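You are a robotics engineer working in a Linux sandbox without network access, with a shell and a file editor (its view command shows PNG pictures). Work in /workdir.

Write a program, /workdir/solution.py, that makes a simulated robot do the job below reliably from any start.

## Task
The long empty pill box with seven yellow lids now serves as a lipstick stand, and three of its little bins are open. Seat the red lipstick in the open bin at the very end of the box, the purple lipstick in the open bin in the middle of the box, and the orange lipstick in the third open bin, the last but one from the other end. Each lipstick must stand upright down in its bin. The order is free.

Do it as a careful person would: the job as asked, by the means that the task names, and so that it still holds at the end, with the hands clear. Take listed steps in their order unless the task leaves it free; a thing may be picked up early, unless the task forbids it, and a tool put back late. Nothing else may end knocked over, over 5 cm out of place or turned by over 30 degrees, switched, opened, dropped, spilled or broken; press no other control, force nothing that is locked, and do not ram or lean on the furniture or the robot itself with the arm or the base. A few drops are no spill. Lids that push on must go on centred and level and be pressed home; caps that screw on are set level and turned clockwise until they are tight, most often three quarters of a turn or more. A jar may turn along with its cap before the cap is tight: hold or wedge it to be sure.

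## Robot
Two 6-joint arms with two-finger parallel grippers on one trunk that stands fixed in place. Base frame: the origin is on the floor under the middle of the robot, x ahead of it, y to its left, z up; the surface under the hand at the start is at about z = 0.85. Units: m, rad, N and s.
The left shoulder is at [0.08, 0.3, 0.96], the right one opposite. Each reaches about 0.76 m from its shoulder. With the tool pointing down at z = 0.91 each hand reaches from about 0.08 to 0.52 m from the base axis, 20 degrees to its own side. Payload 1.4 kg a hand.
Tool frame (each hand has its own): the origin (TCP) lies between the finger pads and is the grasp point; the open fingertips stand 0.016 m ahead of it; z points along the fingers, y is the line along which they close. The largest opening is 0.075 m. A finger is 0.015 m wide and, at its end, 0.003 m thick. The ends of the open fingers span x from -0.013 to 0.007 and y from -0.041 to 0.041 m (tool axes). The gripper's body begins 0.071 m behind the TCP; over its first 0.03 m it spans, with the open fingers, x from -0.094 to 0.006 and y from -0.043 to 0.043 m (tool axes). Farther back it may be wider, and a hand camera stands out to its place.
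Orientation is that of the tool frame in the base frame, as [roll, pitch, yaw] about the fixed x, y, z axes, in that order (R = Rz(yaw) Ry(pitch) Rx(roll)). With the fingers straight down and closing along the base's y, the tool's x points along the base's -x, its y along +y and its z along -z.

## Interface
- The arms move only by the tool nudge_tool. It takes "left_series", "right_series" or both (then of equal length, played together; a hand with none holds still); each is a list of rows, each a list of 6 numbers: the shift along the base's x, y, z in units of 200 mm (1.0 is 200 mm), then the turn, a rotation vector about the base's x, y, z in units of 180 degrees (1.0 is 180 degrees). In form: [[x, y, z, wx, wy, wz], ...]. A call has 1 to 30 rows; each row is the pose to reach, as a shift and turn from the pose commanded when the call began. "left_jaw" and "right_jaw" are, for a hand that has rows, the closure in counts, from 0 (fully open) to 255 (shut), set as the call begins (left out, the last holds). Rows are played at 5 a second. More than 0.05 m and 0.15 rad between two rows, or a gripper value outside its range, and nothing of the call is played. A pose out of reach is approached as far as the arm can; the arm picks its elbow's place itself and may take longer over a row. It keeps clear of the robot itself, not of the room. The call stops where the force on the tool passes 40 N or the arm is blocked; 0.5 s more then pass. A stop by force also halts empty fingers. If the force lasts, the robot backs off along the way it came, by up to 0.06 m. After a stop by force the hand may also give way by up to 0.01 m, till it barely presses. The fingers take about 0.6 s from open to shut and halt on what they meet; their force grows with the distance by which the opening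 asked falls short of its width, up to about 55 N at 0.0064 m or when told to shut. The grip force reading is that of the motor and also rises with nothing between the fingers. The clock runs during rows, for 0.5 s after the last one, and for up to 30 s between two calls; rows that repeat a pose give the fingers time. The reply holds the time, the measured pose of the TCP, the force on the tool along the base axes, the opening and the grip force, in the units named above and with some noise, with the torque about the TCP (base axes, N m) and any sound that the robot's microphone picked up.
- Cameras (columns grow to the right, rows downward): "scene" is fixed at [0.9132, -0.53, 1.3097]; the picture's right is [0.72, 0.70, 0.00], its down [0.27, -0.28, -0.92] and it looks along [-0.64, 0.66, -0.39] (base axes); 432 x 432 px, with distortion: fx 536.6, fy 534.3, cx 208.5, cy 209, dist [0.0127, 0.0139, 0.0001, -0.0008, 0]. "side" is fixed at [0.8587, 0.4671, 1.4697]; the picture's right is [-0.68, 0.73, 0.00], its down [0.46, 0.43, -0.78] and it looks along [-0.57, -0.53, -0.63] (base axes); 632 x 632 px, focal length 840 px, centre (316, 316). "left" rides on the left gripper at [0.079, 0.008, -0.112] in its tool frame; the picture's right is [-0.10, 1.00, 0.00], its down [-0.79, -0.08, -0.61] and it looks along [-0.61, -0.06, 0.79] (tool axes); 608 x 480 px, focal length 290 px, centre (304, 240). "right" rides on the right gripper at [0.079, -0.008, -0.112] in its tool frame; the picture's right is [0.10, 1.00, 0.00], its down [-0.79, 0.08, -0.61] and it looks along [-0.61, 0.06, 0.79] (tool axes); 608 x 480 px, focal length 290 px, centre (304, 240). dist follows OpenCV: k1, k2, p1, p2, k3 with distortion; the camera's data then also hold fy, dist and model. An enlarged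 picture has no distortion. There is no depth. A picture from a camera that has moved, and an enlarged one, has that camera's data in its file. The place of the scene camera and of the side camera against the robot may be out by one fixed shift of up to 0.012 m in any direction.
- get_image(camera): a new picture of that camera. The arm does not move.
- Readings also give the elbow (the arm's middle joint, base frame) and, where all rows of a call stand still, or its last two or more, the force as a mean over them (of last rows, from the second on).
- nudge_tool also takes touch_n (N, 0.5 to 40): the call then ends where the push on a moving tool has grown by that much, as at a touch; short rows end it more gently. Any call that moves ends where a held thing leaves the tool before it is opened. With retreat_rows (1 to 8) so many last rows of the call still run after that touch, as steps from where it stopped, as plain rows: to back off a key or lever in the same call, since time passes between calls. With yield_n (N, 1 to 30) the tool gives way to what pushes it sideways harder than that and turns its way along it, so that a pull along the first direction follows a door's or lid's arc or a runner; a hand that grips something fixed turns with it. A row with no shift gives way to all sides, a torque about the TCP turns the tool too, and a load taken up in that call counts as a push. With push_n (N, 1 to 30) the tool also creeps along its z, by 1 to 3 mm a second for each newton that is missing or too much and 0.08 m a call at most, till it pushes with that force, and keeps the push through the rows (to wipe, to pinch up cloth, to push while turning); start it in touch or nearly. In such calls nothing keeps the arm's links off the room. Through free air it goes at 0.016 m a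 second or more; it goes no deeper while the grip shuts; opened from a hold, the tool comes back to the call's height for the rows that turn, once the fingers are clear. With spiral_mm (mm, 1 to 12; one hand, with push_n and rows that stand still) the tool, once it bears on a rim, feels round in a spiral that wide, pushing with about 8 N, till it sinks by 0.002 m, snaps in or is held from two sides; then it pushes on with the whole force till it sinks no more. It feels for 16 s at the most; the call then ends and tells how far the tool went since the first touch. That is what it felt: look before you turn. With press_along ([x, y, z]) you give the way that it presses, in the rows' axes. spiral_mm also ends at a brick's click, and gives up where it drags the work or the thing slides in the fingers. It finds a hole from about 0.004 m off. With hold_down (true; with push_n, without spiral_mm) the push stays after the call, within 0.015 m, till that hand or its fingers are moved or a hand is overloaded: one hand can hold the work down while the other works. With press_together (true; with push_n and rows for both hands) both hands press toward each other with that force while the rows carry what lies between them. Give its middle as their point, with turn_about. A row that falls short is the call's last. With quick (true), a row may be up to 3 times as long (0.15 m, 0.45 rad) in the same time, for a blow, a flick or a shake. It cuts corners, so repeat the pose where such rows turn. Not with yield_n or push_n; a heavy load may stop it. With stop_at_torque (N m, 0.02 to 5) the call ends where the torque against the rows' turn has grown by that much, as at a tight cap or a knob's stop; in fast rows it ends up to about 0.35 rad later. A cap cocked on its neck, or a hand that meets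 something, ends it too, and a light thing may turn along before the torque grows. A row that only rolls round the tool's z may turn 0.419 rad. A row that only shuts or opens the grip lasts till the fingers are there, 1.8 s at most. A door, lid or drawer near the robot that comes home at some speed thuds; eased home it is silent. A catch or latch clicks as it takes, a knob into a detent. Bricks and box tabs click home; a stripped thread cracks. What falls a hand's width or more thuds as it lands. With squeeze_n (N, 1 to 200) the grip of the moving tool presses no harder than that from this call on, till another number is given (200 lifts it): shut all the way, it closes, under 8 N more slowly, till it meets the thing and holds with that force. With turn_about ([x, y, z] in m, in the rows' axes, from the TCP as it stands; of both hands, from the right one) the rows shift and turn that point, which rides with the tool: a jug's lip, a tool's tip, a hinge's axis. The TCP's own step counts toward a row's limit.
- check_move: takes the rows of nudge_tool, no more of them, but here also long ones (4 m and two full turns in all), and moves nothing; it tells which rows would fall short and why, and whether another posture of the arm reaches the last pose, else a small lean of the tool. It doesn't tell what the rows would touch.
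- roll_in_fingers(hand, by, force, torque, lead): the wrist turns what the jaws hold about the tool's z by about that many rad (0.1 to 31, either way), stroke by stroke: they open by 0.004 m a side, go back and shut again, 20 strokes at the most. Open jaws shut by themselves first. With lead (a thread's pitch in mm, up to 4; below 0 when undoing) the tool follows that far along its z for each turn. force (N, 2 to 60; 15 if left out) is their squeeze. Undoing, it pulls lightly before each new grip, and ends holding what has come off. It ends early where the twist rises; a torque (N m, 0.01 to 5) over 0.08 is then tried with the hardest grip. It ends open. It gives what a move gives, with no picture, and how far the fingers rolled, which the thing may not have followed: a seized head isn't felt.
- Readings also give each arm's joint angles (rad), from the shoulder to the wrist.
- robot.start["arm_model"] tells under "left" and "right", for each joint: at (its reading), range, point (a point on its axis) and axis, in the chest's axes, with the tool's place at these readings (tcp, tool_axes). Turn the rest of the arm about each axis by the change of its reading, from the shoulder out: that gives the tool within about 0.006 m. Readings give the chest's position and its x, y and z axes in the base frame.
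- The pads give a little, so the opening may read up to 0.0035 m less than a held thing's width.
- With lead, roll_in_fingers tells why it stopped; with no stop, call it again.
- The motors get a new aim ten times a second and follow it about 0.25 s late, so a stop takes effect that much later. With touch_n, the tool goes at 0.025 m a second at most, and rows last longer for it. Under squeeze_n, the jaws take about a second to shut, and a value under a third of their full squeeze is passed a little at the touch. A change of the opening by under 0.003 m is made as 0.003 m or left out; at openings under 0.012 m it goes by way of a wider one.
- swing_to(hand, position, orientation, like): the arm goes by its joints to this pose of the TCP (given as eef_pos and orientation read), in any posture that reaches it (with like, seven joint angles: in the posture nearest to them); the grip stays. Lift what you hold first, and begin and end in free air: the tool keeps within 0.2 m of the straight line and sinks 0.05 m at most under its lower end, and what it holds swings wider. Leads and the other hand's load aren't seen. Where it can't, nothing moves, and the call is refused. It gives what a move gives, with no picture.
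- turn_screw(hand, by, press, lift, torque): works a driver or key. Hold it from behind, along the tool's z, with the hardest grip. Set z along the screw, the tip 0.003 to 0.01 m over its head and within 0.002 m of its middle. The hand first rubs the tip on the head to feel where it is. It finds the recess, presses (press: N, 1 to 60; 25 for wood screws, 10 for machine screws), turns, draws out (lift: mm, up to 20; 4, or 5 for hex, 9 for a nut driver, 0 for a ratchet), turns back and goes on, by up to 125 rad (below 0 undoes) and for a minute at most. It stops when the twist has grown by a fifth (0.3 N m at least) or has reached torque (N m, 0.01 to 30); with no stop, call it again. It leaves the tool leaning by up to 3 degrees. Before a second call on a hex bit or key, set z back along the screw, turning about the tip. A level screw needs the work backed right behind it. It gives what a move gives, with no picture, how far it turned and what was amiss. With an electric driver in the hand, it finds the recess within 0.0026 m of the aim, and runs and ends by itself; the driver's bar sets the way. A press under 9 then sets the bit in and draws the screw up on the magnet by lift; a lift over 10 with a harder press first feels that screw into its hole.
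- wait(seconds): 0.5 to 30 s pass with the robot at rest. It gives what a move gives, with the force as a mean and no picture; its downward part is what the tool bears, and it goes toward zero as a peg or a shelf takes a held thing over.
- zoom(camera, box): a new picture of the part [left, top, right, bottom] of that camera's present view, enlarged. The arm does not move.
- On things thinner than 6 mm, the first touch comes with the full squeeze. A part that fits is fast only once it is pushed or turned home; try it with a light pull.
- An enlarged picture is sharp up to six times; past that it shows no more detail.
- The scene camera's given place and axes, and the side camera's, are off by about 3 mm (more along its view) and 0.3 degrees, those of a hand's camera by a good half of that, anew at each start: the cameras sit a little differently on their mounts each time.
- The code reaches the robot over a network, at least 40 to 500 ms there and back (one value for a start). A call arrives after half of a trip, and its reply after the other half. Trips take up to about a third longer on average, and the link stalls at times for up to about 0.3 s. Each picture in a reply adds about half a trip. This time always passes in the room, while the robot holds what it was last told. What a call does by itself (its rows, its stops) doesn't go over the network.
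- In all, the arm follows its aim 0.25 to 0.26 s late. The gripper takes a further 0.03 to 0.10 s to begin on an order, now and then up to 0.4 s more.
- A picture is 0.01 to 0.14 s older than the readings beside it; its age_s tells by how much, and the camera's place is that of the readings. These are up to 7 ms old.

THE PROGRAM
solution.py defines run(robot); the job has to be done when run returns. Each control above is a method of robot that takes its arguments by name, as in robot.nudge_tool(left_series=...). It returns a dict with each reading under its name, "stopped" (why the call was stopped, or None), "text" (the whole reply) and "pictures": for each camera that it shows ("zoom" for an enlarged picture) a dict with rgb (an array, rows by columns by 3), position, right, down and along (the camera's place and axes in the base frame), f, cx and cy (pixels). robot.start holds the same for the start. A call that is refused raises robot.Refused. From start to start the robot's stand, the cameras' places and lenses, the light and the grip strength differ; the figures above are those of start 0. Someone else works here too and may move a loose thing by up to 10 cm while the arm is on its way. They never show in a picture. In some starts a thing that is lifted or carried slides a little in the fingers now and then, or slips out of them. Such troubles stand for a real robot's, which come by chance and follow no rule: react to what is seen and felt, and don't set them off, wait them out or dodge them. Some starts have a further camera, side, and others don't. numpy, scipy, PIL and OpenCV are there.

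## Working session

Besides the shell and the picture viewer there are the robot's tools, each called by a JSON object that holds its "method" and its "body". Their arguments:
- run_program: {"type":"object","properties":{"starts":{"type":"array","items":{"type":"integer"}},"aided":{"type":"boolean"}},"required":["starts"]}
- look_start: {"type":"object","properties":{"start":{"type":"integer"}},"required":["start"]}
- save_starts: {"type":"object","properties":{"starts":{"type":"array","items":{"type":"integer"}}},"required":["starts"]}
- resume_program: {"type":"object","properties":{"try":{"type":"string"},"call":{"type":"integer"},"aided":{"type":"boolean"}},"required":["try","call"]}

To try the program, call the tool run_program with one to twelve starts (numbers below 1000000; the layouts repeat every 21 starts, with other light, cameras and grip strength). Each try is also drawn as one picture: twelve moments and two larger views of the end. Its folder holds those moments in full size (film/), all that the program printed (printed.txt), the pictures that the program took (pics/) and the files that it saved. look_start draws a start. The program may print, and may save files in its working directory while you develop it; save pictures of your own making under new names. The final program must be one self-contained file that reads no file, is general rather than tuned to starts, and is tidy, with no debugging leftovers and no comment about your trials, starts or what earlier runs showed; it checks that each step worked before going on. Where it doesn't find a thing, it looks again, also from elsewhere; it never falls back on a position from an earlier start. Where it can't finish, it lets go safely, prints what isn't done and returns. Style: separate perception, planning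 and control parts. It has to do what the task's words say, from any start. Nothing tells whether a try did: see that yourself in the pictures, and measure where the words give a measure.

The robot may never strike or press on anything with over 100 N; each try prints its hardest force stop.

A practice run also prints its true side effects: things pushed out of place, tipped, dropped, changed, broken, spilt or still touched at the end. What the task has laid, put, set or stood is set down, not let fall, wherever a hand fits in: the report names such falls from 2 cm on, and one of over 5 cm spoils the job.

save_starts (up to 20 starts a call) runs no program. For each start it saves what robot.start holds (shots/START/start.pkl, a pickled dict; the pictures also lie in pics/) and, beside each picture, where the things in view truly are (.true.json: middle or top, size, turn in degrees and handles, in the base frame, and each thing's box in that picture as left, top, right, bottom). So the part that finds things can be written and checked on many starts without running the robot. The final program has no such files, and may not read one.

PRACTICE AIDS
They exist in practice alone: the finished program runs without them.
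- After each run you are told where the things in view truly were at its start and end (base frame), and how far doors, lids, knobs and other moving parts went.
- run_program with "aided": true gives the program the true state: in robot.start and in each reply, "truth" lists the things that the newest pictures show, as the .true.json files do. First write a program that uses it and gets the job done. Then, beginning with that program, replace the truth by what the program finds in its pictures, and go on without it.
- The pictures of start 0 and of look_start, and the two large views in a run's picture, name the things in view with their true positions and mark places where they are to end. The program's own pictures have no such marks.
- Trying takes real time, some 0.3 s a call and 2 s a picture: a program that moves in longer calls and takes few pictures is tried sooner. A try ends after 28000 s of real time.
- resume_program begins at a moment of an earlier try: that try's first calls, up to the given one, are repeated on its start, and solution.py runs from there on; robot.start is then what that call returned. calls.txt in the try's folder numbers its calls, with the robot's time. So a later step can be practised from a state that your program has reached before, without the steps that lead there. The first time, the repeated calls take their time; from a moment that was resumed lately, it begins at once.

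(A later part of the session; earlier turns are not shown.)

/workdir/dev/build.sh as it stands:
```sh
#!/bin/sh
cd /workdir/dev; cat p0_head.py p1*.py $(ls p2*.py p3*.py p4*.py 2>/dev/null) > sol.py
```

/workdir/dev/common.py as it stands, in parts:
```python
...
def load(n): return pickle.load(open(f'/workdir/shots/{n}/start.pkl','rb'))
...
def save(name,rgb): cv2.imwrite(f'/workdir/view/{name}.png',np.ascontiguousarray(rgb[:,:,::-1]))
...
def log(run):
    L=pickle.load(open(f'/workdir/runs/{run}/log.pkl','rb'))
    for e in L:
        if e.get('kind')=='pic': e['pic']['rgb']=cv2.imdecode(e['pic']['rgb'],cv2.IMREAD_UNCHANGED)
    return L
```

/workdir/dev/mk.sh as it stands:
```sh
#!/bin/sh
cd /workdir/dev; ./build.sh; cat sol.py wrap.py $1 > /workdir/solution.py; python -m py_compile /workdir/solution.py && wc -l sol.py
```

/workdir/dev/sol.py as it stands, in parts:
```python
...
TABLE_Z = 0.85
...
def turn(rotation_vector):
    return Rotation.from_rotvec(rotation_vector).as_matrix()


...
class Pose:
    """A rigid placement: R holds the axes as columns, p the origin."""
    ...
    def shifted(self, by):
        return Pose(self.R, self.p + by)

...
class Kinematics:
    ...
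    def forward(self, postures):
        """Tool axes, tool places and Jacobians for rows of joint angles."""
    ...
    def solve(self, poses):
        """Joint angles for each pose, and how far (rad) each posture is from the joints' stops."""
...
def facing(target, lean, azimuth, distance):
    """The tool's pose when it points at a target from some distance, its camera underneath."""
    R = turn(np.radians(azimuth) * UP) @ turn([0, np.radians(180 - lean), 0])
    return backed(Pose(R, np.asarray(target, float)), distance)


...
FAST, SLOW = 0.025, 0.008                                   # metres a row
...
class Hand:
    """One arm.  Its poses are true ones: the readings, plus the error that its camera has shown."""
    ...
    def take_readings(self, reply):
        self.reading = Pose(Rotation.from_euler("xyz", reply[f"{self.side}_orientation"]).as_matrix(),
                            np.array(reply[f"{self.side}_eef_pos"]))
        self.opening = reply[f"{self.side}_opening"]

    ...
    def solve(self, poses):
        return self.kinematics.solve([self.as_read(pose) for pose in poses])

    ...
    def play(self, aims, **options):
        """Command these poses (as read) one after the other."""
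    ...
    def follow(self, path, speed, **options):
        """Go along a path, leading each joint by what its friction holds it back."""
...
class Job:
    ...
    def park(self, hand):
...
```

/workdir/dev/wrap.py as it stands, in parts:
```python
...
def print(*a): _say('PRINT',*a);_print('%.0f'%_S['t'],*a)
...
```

View /workdir/runs/006_start25/film.png

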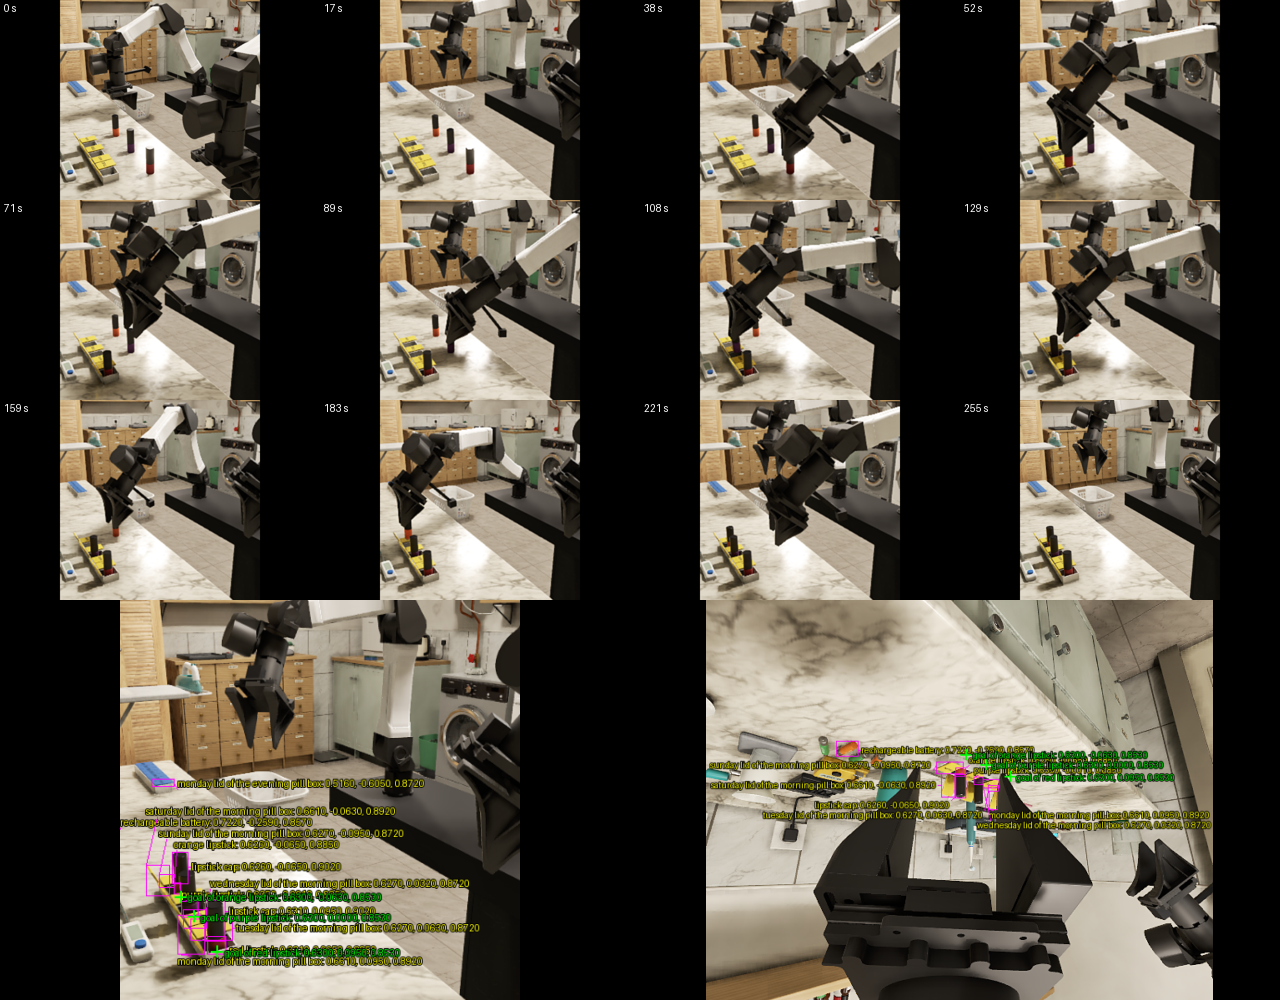

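```bash
cd /workdir/dev; cat >> common.py <<'E'
def calls(run):
    s,L=pickle.load(open(f'/workdir/runs/{run}/log.pkl','rb'))
    for n,kw,o in L:
        for p in (o.get('pictures') or {}).values(): p['rgb']=cv2.imdecode(p['rgb'],cv2.IMREAD_UNCHANGED)
    return s,L
E
cat > t_lag2.py <<'E'
from common import *
from sol import *
import sys
def moves(run,side):
    s,L=calls(run)
    class F: start=s
    h=Hand(F,side);aim=h.reading;K=h.kinematics;out=[]
    for i,(n,kw,o) in enumerate(L):
        if n!='nudge_tool' or side+'_series' not in kw: continue
        rows=np.array(kw[side+'_series']);aims=[Pose(turn(r[3:]*np.pi)@aim.R,aim.p+r[:3]*.2) for r in rows]
        r0=h.reading;h.take_readings(o)
        Q=K.solve([r0,h.reading,aim]+aims)[0]
        out.append((i+1,Q[0],Q[1],Q[2],Q[3:],np.array(o[side+'_joint angles'])[[0,1,3,4,5,6]],o))
        aim=h.reading if o['stopped'] else aims[-1]
    return out
if __name__=='__main__':
  for i,q0,q1,a0,A,qj,o in moves('006_start25','left')[:48]:
    print('%3d'%i,' | '.join('%5.1f>%5.1f d%6.1f'%((a0-q0)[j]*1e3,(A[-1]-q1)[j]*1e3,np.clip((q1-q0)[j]*1e3,-999,999)) for j in range(6)))
E
python t_lag2.py
```

```text
  1   0.0> -0.5 d-106.5 |   0.0> -8.9 d-538.3 |   0.0>  8.5 d 195.1 |   0.0>-12.6 d-107.7 |   0.0> -5.4 d-416.6 |   0.0> -1.3 d-695.4
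  7  -0.5>  0.7 d  -1.2 |  -8.9> -6.7 d  -2.1 |   8.5>  4.8 d   3.7 | -12.6> -4.6 d  -8.0 |  -5.4> -1.4 d  -3.9 |  -1.3> -2.2 d   0.9
  8   0.7>  4.3 d 505.3 |  -6.7>  9.1 d 154.3 |   4.8>  0.8 d  84.6 |  -4.6> -3.0 d-566.0 |  -1.4>  7.3 d 515.7 |  -2.2>  3.9 d 816.0
 10   4.3> -4.3 d -11.4 |   9.1> 13.4 d 223.6 |   0.8>-14.5 d-113.1 |  -3.0> -6.5 d -85.5 |   7.3>  0.1 d -27.7 |   3.9>  4.6 d   3.4
 11  -4.3> -1.7 d  -4.4 |  13.4> 14.4 d   2.0 | -14.5>-19.3 d  -2.3 |  -6.5>  9.9 d  -0.3 |   0.1>  3.9 d   4.2 |   4.6>  4.2 d   1.1
 12  -1.7>  0.9 d   4.1 |  14.4>  9.4 d   5.9 | -19.3> -9.1 d -10.2 |   9.9>  6.3 d   5.4 |   3.9>  2.1 d   1.6 |   4.2> -5.4 d   0.9
 14   0.9> -2.3 d -13.8 |   9.4> 15.1 d 140.8 |  -9.1>-17.6 d -67.1 |   6.3>  0.9 d -77.5 |   2.1> -2.7 d -11.8 |  -5.4> -4.3 d -11.0
 16  -2.3> -1.6 d  -0.7 |  15.1> 11.0 d   4.1 | -17.6> -7.7 d  -9.9 |   0.9> -2.7 d   3.6 |  -2.7> -0.4 d  -2.3 |  -4.3> -3.6 d  -0.7
 17  -1.6> -2.2 d   0.6 |  11.0>-14.1 d -35.4 |  -7.7>-15.4 d -84.2 |  -2.7>  6.9 d 132.0 |  -0.4> -2.1 d   1.7 |  -3.6> -3.9 d   0.3
 19  -2.2>  0.1 d   2.9 | -14.1> 19.7 d 450.8 | -15.4>-24.1 d-775.7 |   6.9> 14.4 d 322.8 |  -2.1>  4.0 d 166.7 |  -3.9>  5.7 d 213.8
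 21   0.1>  3.7 d   0.8 |  19.7>-18.7 d   1.6 | -24.1>  1.0 d  34.4 |  14.4>-12.1 d -24.2 |   4.0>  4.2 d   0.3 |   5.7>  6.3 d   5.6
 22   3.7>  4.2 d   0.7 | -18.7>-13.0 d -12.6 |   1.0>-14.7 d  -0.0 | -12.1> -1.6 d -14.1 |   4.2>  4.6 d  -0.0 |   6.3>  7.5 d  -0.8
 23   4.2>  2.8 d   1.9 | -13.0> 11.6 d   3.3 | -14.7>-25.3 d   5.3 |  -1.6> 17.7 d   0.4 |   4.6> -0.0 d   4.7 |   7.5>  4.8 d   4.1
 25   2.8>  5.9 d   1.6 |  11.6>  9.1 d   4.5 | -25.3>  9.0 d  93.9 |  17.7>-15.6 d -90.8 |  -0.0> 12.0 d   2.5 |   4.8> -7.2 d -10.1
 26   5.9>  5.0 d   0.9 |   9.1>  9.9 d   2.0 |   9.0>  3.8 d  18.5 | -15.6>-11.3 d -19.1 |  12.0>  8.0 d   4.0 |  -7.2> -6.7 d  -0.4
 27   5.0> -0.2 d  -3.3 |   9.9> 11.2 d  -0.6 |   3.8>  0.6 d  14.8 | -11.3>  1.0 d -22.9 |   8.0> -6.1 d  -1.9 |  -6.7>  1.6 d   2.8
 28  -0.2>  2.1 d   2.7 |  11.2> 12.2 d   2.0 |   0.6>  8.5 d   4.9 |   1.0>  9.2 d -19.3 |  -6.1> -9.2 d   1.0 |   1.6> -1.5 d  -4.9
 29   2.1>  2.3 d  -2.3 |  12.2>  2.2 d  -2.2 |   8.5> -2.4 d   2.4 |   9.2>  2.1 d  -2.1 |  -9.2> -0.4 d   0.4 |  -1.5>  0.8 d  -0.8
 30   2.3>  0.9 d   1.3 |   2.2>  3.0 d  -0.7 |  -2.4> -3.6 d   1.2 |   2.1>  2.4 d  -0.3 |  -0.4> -1.4 d   0.9 |   0.8> -0.2 d   1.0
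 31   0.9>  1.8 d  20.8 |   3.0>-14.7 d-140.0 |  -3.6>  2.8 d 144.7 |   2.4>  0.9 d  14.3 |  -1.4>  4.4 d  13.6 |  -0.2>  3.3 d  15.4
 32   1.8>  2.2 d  34.7 | -14.7>-13.3 d-187.3 |   2.8>  2.7 d 135.3 |   0.9> 10.5 d  59.0 |   4.4>  6.4 d  21.5 |   3.3>  3.6 d  26.3
 34   2.2>  2.1 d   0.1 | -13.3>-14.2 d   1.0 |   2.7>  4.9 d  -2.2 |  10.5>  7.4 d   3.1 |   6.4>  7.1 d  -0.7 |   3.6>  2.9 d   0.7
 35   2.1>  3.1 d 256.6 | -14.2>-11.5 d-245.0 |   4.9>  5.6 d 438.7 |   7.4>-12.0 d-309.6 |   7.1>  5.0 d  25.3 |   2.9> -6.0 d-154.4
 37   3.1> -4.5 d -60.1 | -11.5>  7.5 d 133.1 |   5.6> -1.1 d -37.7 | -12.0>-17.8 d-112.6 |   5.0> -8.2 d -85.4 |  -6.0>  3.6 d   9.4
 39  -4.5> -3.2 d -31.2 |   7.5> 15.2 d 151.7 |  -1.1>-12.9 d -90.5 | -17.8> -9.9 d -96.4 |  -8.2> -2.0 d -29.9 |   3.6> -9.1 d -14.0
 41  -3.2>  3.6 d   5.8 |  15.2>-12.1 d -23.7 | -12.9>  3.5 d  69.4 |  -9.9> -9.8 d -73.2 |  -2.0>  4.1 d  20.2 |  -9.1> -7.2 d -13.1
 42   3.6>  2.2 d   2.6 | -12.1>-12.2 d  -1.1 |   3.5>-10.0 d  -1.0 |  -9.8> -2.8 d  -6.9 |   4.1>  1.1 d   3.2 |  -7.2>  3.5 d   1.3
 44   2.2>  5.3 d   3.9 | -12.2>-11.8 d  -7.0 | -10.0>  3.4 d  15.7 |  -2.8> -5.3 d -16.7 |   1.1>  6.2 d   2.5 |   3.5>  6.8 d   1.1
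 45   5.3>  4.4 d   3.4 | -11.8>-11.3 d  -0.0 |   3.4>-11.3 d   0.5 |  -5.3> 12.6 d  -1.9 |   6.2>  5.0 d   3.5 |   6.8>  9.3 d   0.3
 47   4.4>  4.2 d   0.2 | -11.3>-10.7 d  -0.6 | -11.3> -6.9 d  -4.4 |  12.6> -0.0 d  12.7 |   5.0>  5.8 d  -0.9 |   9.3>  1.9 d   7.4
 48   4.2>  3.9 d   0.3 | -10.7>-12.4 d -47.8 |  -6.9>-15.4 d -67.2 |  -0.0>  5.5 d 127.6 |   5.8>  6.9 d  -1.0 |   1.9>  2.2 d  -0.3
 50   3.9> -3.5 d -50.9 | -12.4> 18.0 d 488.4 | -15.4>-16.9 d-907.5 |   5.5>  5.3 d 491.8 |   6.9> 10.4 d 208.6 |   2.2>  6.8 d 198.9
 52  -3.5> -3.4 d  -2.7 |  18.0> 19.4 d  22.5 | -16.9>-27.8 d -14.5 |   5.3> 14.5 d   6.7 |  10.4> 11.5 d  21.0 |   6.8> -1.4 d  -9.5
 53  -3.4> -2.8 d  -0.5 |  19.4>  7.1 d  13.9 | -27.8>  2.9 d -31.2 |  14.5> -7.7 d  28.8 |  11.5>  9.4 d   2.0 |  -1.4> -0.8 d   7.4
 54  -2.8> -0.7 d   3.8 |   7.1>-12.9 d -10.4 |   2.9>-13.0 d  37.9 |  -7.7>  3.3 d -33.9 |   9.4>  5.7 d   3.8 |  -0.8> -1.6 d  -7.4
 56  -0.7> -1.3 d  -4.2 | -12.9>  4.0 d   8.9 | -13.0>-11.2 d -36.4 |   3.3>  5.2 d  26.1 |   5.7> -3.0 d -14.8 |  -1.6>  4.2 d   8.5
 57  -1.3> -0.1 d   3.8 |   4.0>-10.4 d  -6.4 | -11.2> -6.7 d  15.3 |   5.2> -5.3 d  -5.5 |  -3.0>  3.0 d   2.0 |   4.2>  3.7 d   0.8
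 58  -0.1> -2.4 d  -2.7 | -10.4> -3.8 d  -6.3 |  -6.7>-17.8 d  -3.4 |  -5.3> -0.5 d  11.6 |   3.0> -3.5 d  -1.6 |   3.7> -2.6 d  -1.9
 60  -2.4> -4.1 d  -1.7 |  -3.8>  9.8 d   6.9 | -17.8>-13.2 d -10.9 |  -0.5>  7.8 d -23.0 |  -3.5> -2.5 d  -3.3 |  -2.6>  1.6 d   5.2
 61  -4.1> -4.6 d  -1.1 |   9.8> -6.8 d  -4.4 | -13.2>-15.2 d  23.0 |   7.8>  9.1 d  14.6 |  -2.5>  2.0 d   3.5 |   1.6> -3.7 d  -2.8
 62  -4.6> -3.5 d  -1.6 |  -6.8>  7.1 d   7.2 | -15.2> -9.5 d -26.7 |   9.1>  1.3 d   9.0 |   2.0> -2.1 d  -3.8 |  -3.7> -3.7 d   0.3
 64  -3.5>  1.0 d   4.3 |   7.1>  3.5 d   0.2 |  -9.5> -1.5 d 132.7 |   1.3> -3.5 d-124.6 |  -2.1>  7.8 d   6.1 |  -3.7> -3.8 d  -5.8
 65   1.0>  0.8 d   0.1 |   3.5>  8.8 d   2.8 |  -1.5> 10.0 d  10.9 |  -3.5> 14.3 d -37.3 |   7.8>  2.9 d   5.0 |  -3.8> -3.9 d   0.2
 66   0.8> -0.0 d   0.0 |   8.8>  3.3 d  -3.3 |  10.0> -5.8 d   5.8 |  14.3>  5.6 d  -5.6 |   2.9>  1.2 d  -1.2 |  -3.9>  0.8 d  -0.8
 67  -0.0>  0.8 d  -0.8 |   3.3>  2.1 d   1.2 |  -5.8> -4.1 d  -1.7 |   5.6>  5.2 d   0.3 |   1.2>  1.9 d  -0.6 |   0.8>  1.4 d  -0.6
 68   0.8>  4.5 d  30.7 |   2.1>-10.9 d-166.5 |  -4.1> -0.8 d 220.0 |   5.2> -4.0 d -39.2 |   1.9>  9.3 d  19.6 |   1.4> 10.0 d  17.5
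 69   4.5>  2.2 d  57.5 | -10.9>-10.5 d-201.1 |  -0.8> -1.7 d 208.0 |  -4.0> 12.1 d  16.0 |   9.3>  4.9 d  44.4 |  10.0>  6.3 d  42.8
 71   2.2> -0.2 d-759.3 | -10.5> -9.2 d-701.6 |  -1.7>  8.5 d 541.6 |  12.1>  5.7 d 533.7 |   4.9> -1.3 d-939.8 |   6.3> -2.5 d-999.0
```

```bash
cd /workdir/dev; cat > x_lag.py <<'E'
def _run(robot):
    job=Job(robot)
    for h in job.hands:
        job.park(h)
        g=facing([.6,.08*h.outward,.96],45,0,0)
        h.follow([g],FAST);h.play([g]*3)
        for i in range(4): h.play([g]*2)
        for ax in (2,0,1):
            for d in list(range(0,22,3))+list(range(21,-22,-3))+list(range(-21,1,3)):
                h.play([g.shifted(np.eye(3)[ax]*d/1e3)]*2)
        job.park(h) if 0 else h.follow([facing([0.39, 0.29 * h.outward, TABLE_Z + 0.16], 35, -40 * h.outward, 0)],FAST)
E
./mk.sh x_lag.py
```

```text
1186 sol.py
```

{"method": "run_program", "body": {"starts": [25], "aided": true}}

```text
start 25: the program ran to its end; ended at 273 s after 202 calls; force stops 0; side effects: none; picture: runs/007_start25/film.png
truly, at the start (base frame, m): red lipstick middle [0.53, 0.12, 0.882], turned -90.0 degrees; monday cell of the morning pill box top [0.63, 0.095, 0.853], turned -90.0 degrees; purple lipstick middle [0.53, 0.0, 0.882], turned -90.0 degrees; thursday cell of the morning pill box top [0.63, 0.0, 0.853], turned -90.0 degrees; orange lipstick middle [0.53, -0.12, 0.882], turned -90.0 degrees; saturday cell of the morning pill box top [0.63, -0.063, 0.853], turned -90.0 degrees; lipstick cap middle [0.53, -0.12, 0.899], turned -90.0 degrees; lipstick cap middle [0.53, 0.12, 0.899], turned -90.0 degrees; oils drawer middle [0.621, 0.314, 0.716], slid to 0.0 (shut 0.0, open 0.312); sunday lid of the morning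 pill box middle [0.627, -0.095, 0.872], turned to -0.0 degrees (shut 0.0, open 115.0); cuticle pusher middle [0.705, 0.298, 0.854], turned -86.0 degrees; battery drawer middle [0.621, -0.164, 0.716], slid to 0.0 (shut 0.0, open 0.312); rechargeable battery middle [0.722, -0.259, 0.857], turned 80.0 degrees; lipstick cap middle [0.53, 0.0, 0.899], turned -90.0 degrees; tuesday lid of the morning pill box middle [0.627, 0.064, 0.872], turned to -0.0 degrees (shut 0.0, open 115.0); monday lid of the evening pill box middle [0.516, -0.605, 0.872], turned to -0.0 degrees (shut 0.0, open 115.0)
truly, at the end (base frame, m): red lipstick middle [0.53, 0.12, 0.882], turned -90.0 degrees; monday cell of the morning pill box top [0.63, 0.095, 0.853], turned -90.0 degrees; purple lipstick middle [0.53, 0.0, 0.882], turned -90.0 degrees; thursday cell of the morning pill box top [0.63, 0.0, 0.853], turned -90.0 degrees; orange lipstick middle [0.53, -0.12, 0.882], turned -90.0 degrees; saturday cell of the morning pill box top [0.63, -0.063, 0.853], turned -90.0 degrees; lipstick cap middle [0.53, -0.12, 0.899], turned -90.0 degrees; lipstick cap middle [0.53, 0.12, 0.899], turned -90.0 degrees; sunday lid of the morning pill box middle [0.627, -0.095, 0.872], turned to -0.0 degrees (shut 0.0, open 115.0); lipstick cap middle [0.53, 0.0, 0.899], turned -90.0 degrees; cuticle pusher middle [0.705, 0.298, 0.854], turned -86.0 degrees; monday lid of the morning pill box middle [0.661, 0.095, 0.892], turned to 115.0 degrees (shut 0.0, open 115.0); tuesday lid of the morning pill box middle [0.627, 0.064, 0.872], turned to -0.0 degrees (shut 0.0, open 115.0); rechargeable battery middle [0.722, -0.259, 0.857], turned 80.0 degrees; monday lid of the evening pill box middle [0.516, -0.605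, 0.872], turned to -0.0 degrees (shut 0.0, open 115.0); saturday lid of the morning pill box middle [0.661, -0.063, 0.892], turned to 115.0 degrees (shut 0.0, open 115.0)
truly, parts that move: oils drawer slides from 0 (shut) to 312 (open) mm: 0 at the start, 0 to 0 on the way, 0 at the end; sunday lid of the morning pill box turns from 0 (shut) to 115 (open) degrees: -0 at the start, -0 to -0 on the way, -0 at the end; battery drawer slides from 0 (shut) to 312 (open) mm: 0 at the start, 0 to 0 on the way, 0 at the end; tuesday lid of the morning pill box turns from 0 (shut) to 115 (open) degrees: -0 at the start, -0 to -0 on the way, -0 at the end; monday lid of the evening pill box turns from 0 (shut) to 115 (open) degrees: -0 at the start, -0 to -0 on the way, -0 at the end; friday lid of the morning pill box turns from 0 (shut) to 115 (open) degrees: -0 at the start, -0 to -0 on the way, -0 at the end; monday lid of the morning pill box turns from 0 (shut) to 115 (open) degrees: 115 at the start, 115 to 115 on the way, 115 at the end; wednesday lid of the morning pill box turns from 0 (shut) to 115 (open) degrees: -0 at the start, -0 to -0 on the way, -0 at the end
```

```bash
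cd /workdir/dev; cat > t_lag3.py <<'E'
from t_lag2 import *
import matplotlib
E
python -c "import matplotlib" ; cat > t_lag3.py <<'E'
from t_lag2 import *
rows=[]
for side in('left','right'):
    M=moves('007_start25',side)[2:-1];q=np.array([m[2] for m in M]);a=np.array([m[4][-1] for m in M]);ims=[]
    s,L=calls('007_start25')
    class F: start=s
    K=Hand(F,side).kinematics
    P=K.forward(q)[1];A=K.forward(a)[1]
    for j in range(6):
        im=np.full((200,800,3),255,np.uint8);k=90/max(np.abs(a[:,j]-a[0,j]).max(),.02)
        for y,c,kk in((a[:,j]-a[0,j],(200,200,200),k),(a[:,j]-q[:,j],(255,0,0),3000)):
            pts=np.c_[np.arange(len(y))*8,100-y*kk].astype(np.int32);cv2.polylines(im,[pts],False,c,1,cv2.LINE_AA)
        for v in(-20,-10,0,10,20): cv2.line(im,(0,100-3*v),(800,100-3*v),(220,220,255) if v else (0,0,255))
        cv2.putText(im,f'{side} J{j+1}',(5,15),0,.5,(0,0,0));ims.append(im)
    im=np.full((200,800,3),255,np.uint8)
    for j,c in enumerate(((255,0,0),(0,160,0),(0,0,255))):
        pts=np.c_[np.arange(len(P))*8,100-(A-P)[:,j]*8000].astype(np.int32);cv2.polylines(im,[pts],False,c,1,cv2.LINE_AA)
    for v in(-10,-5,0,5,10): cv2.line(im,(0,100-8*v),(800,100-8*v),(200,200,200))
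    rows.append(np.vstack(ims+[im]))
save('v1',np.hstack(rows))
E
python t_lag3.py
```

```text
Traceback (most recent call last):
  File "<string>", line 1, in <module>
    import matplotlib
ModuleNotFoundError: No module named 'matplotlib'
```

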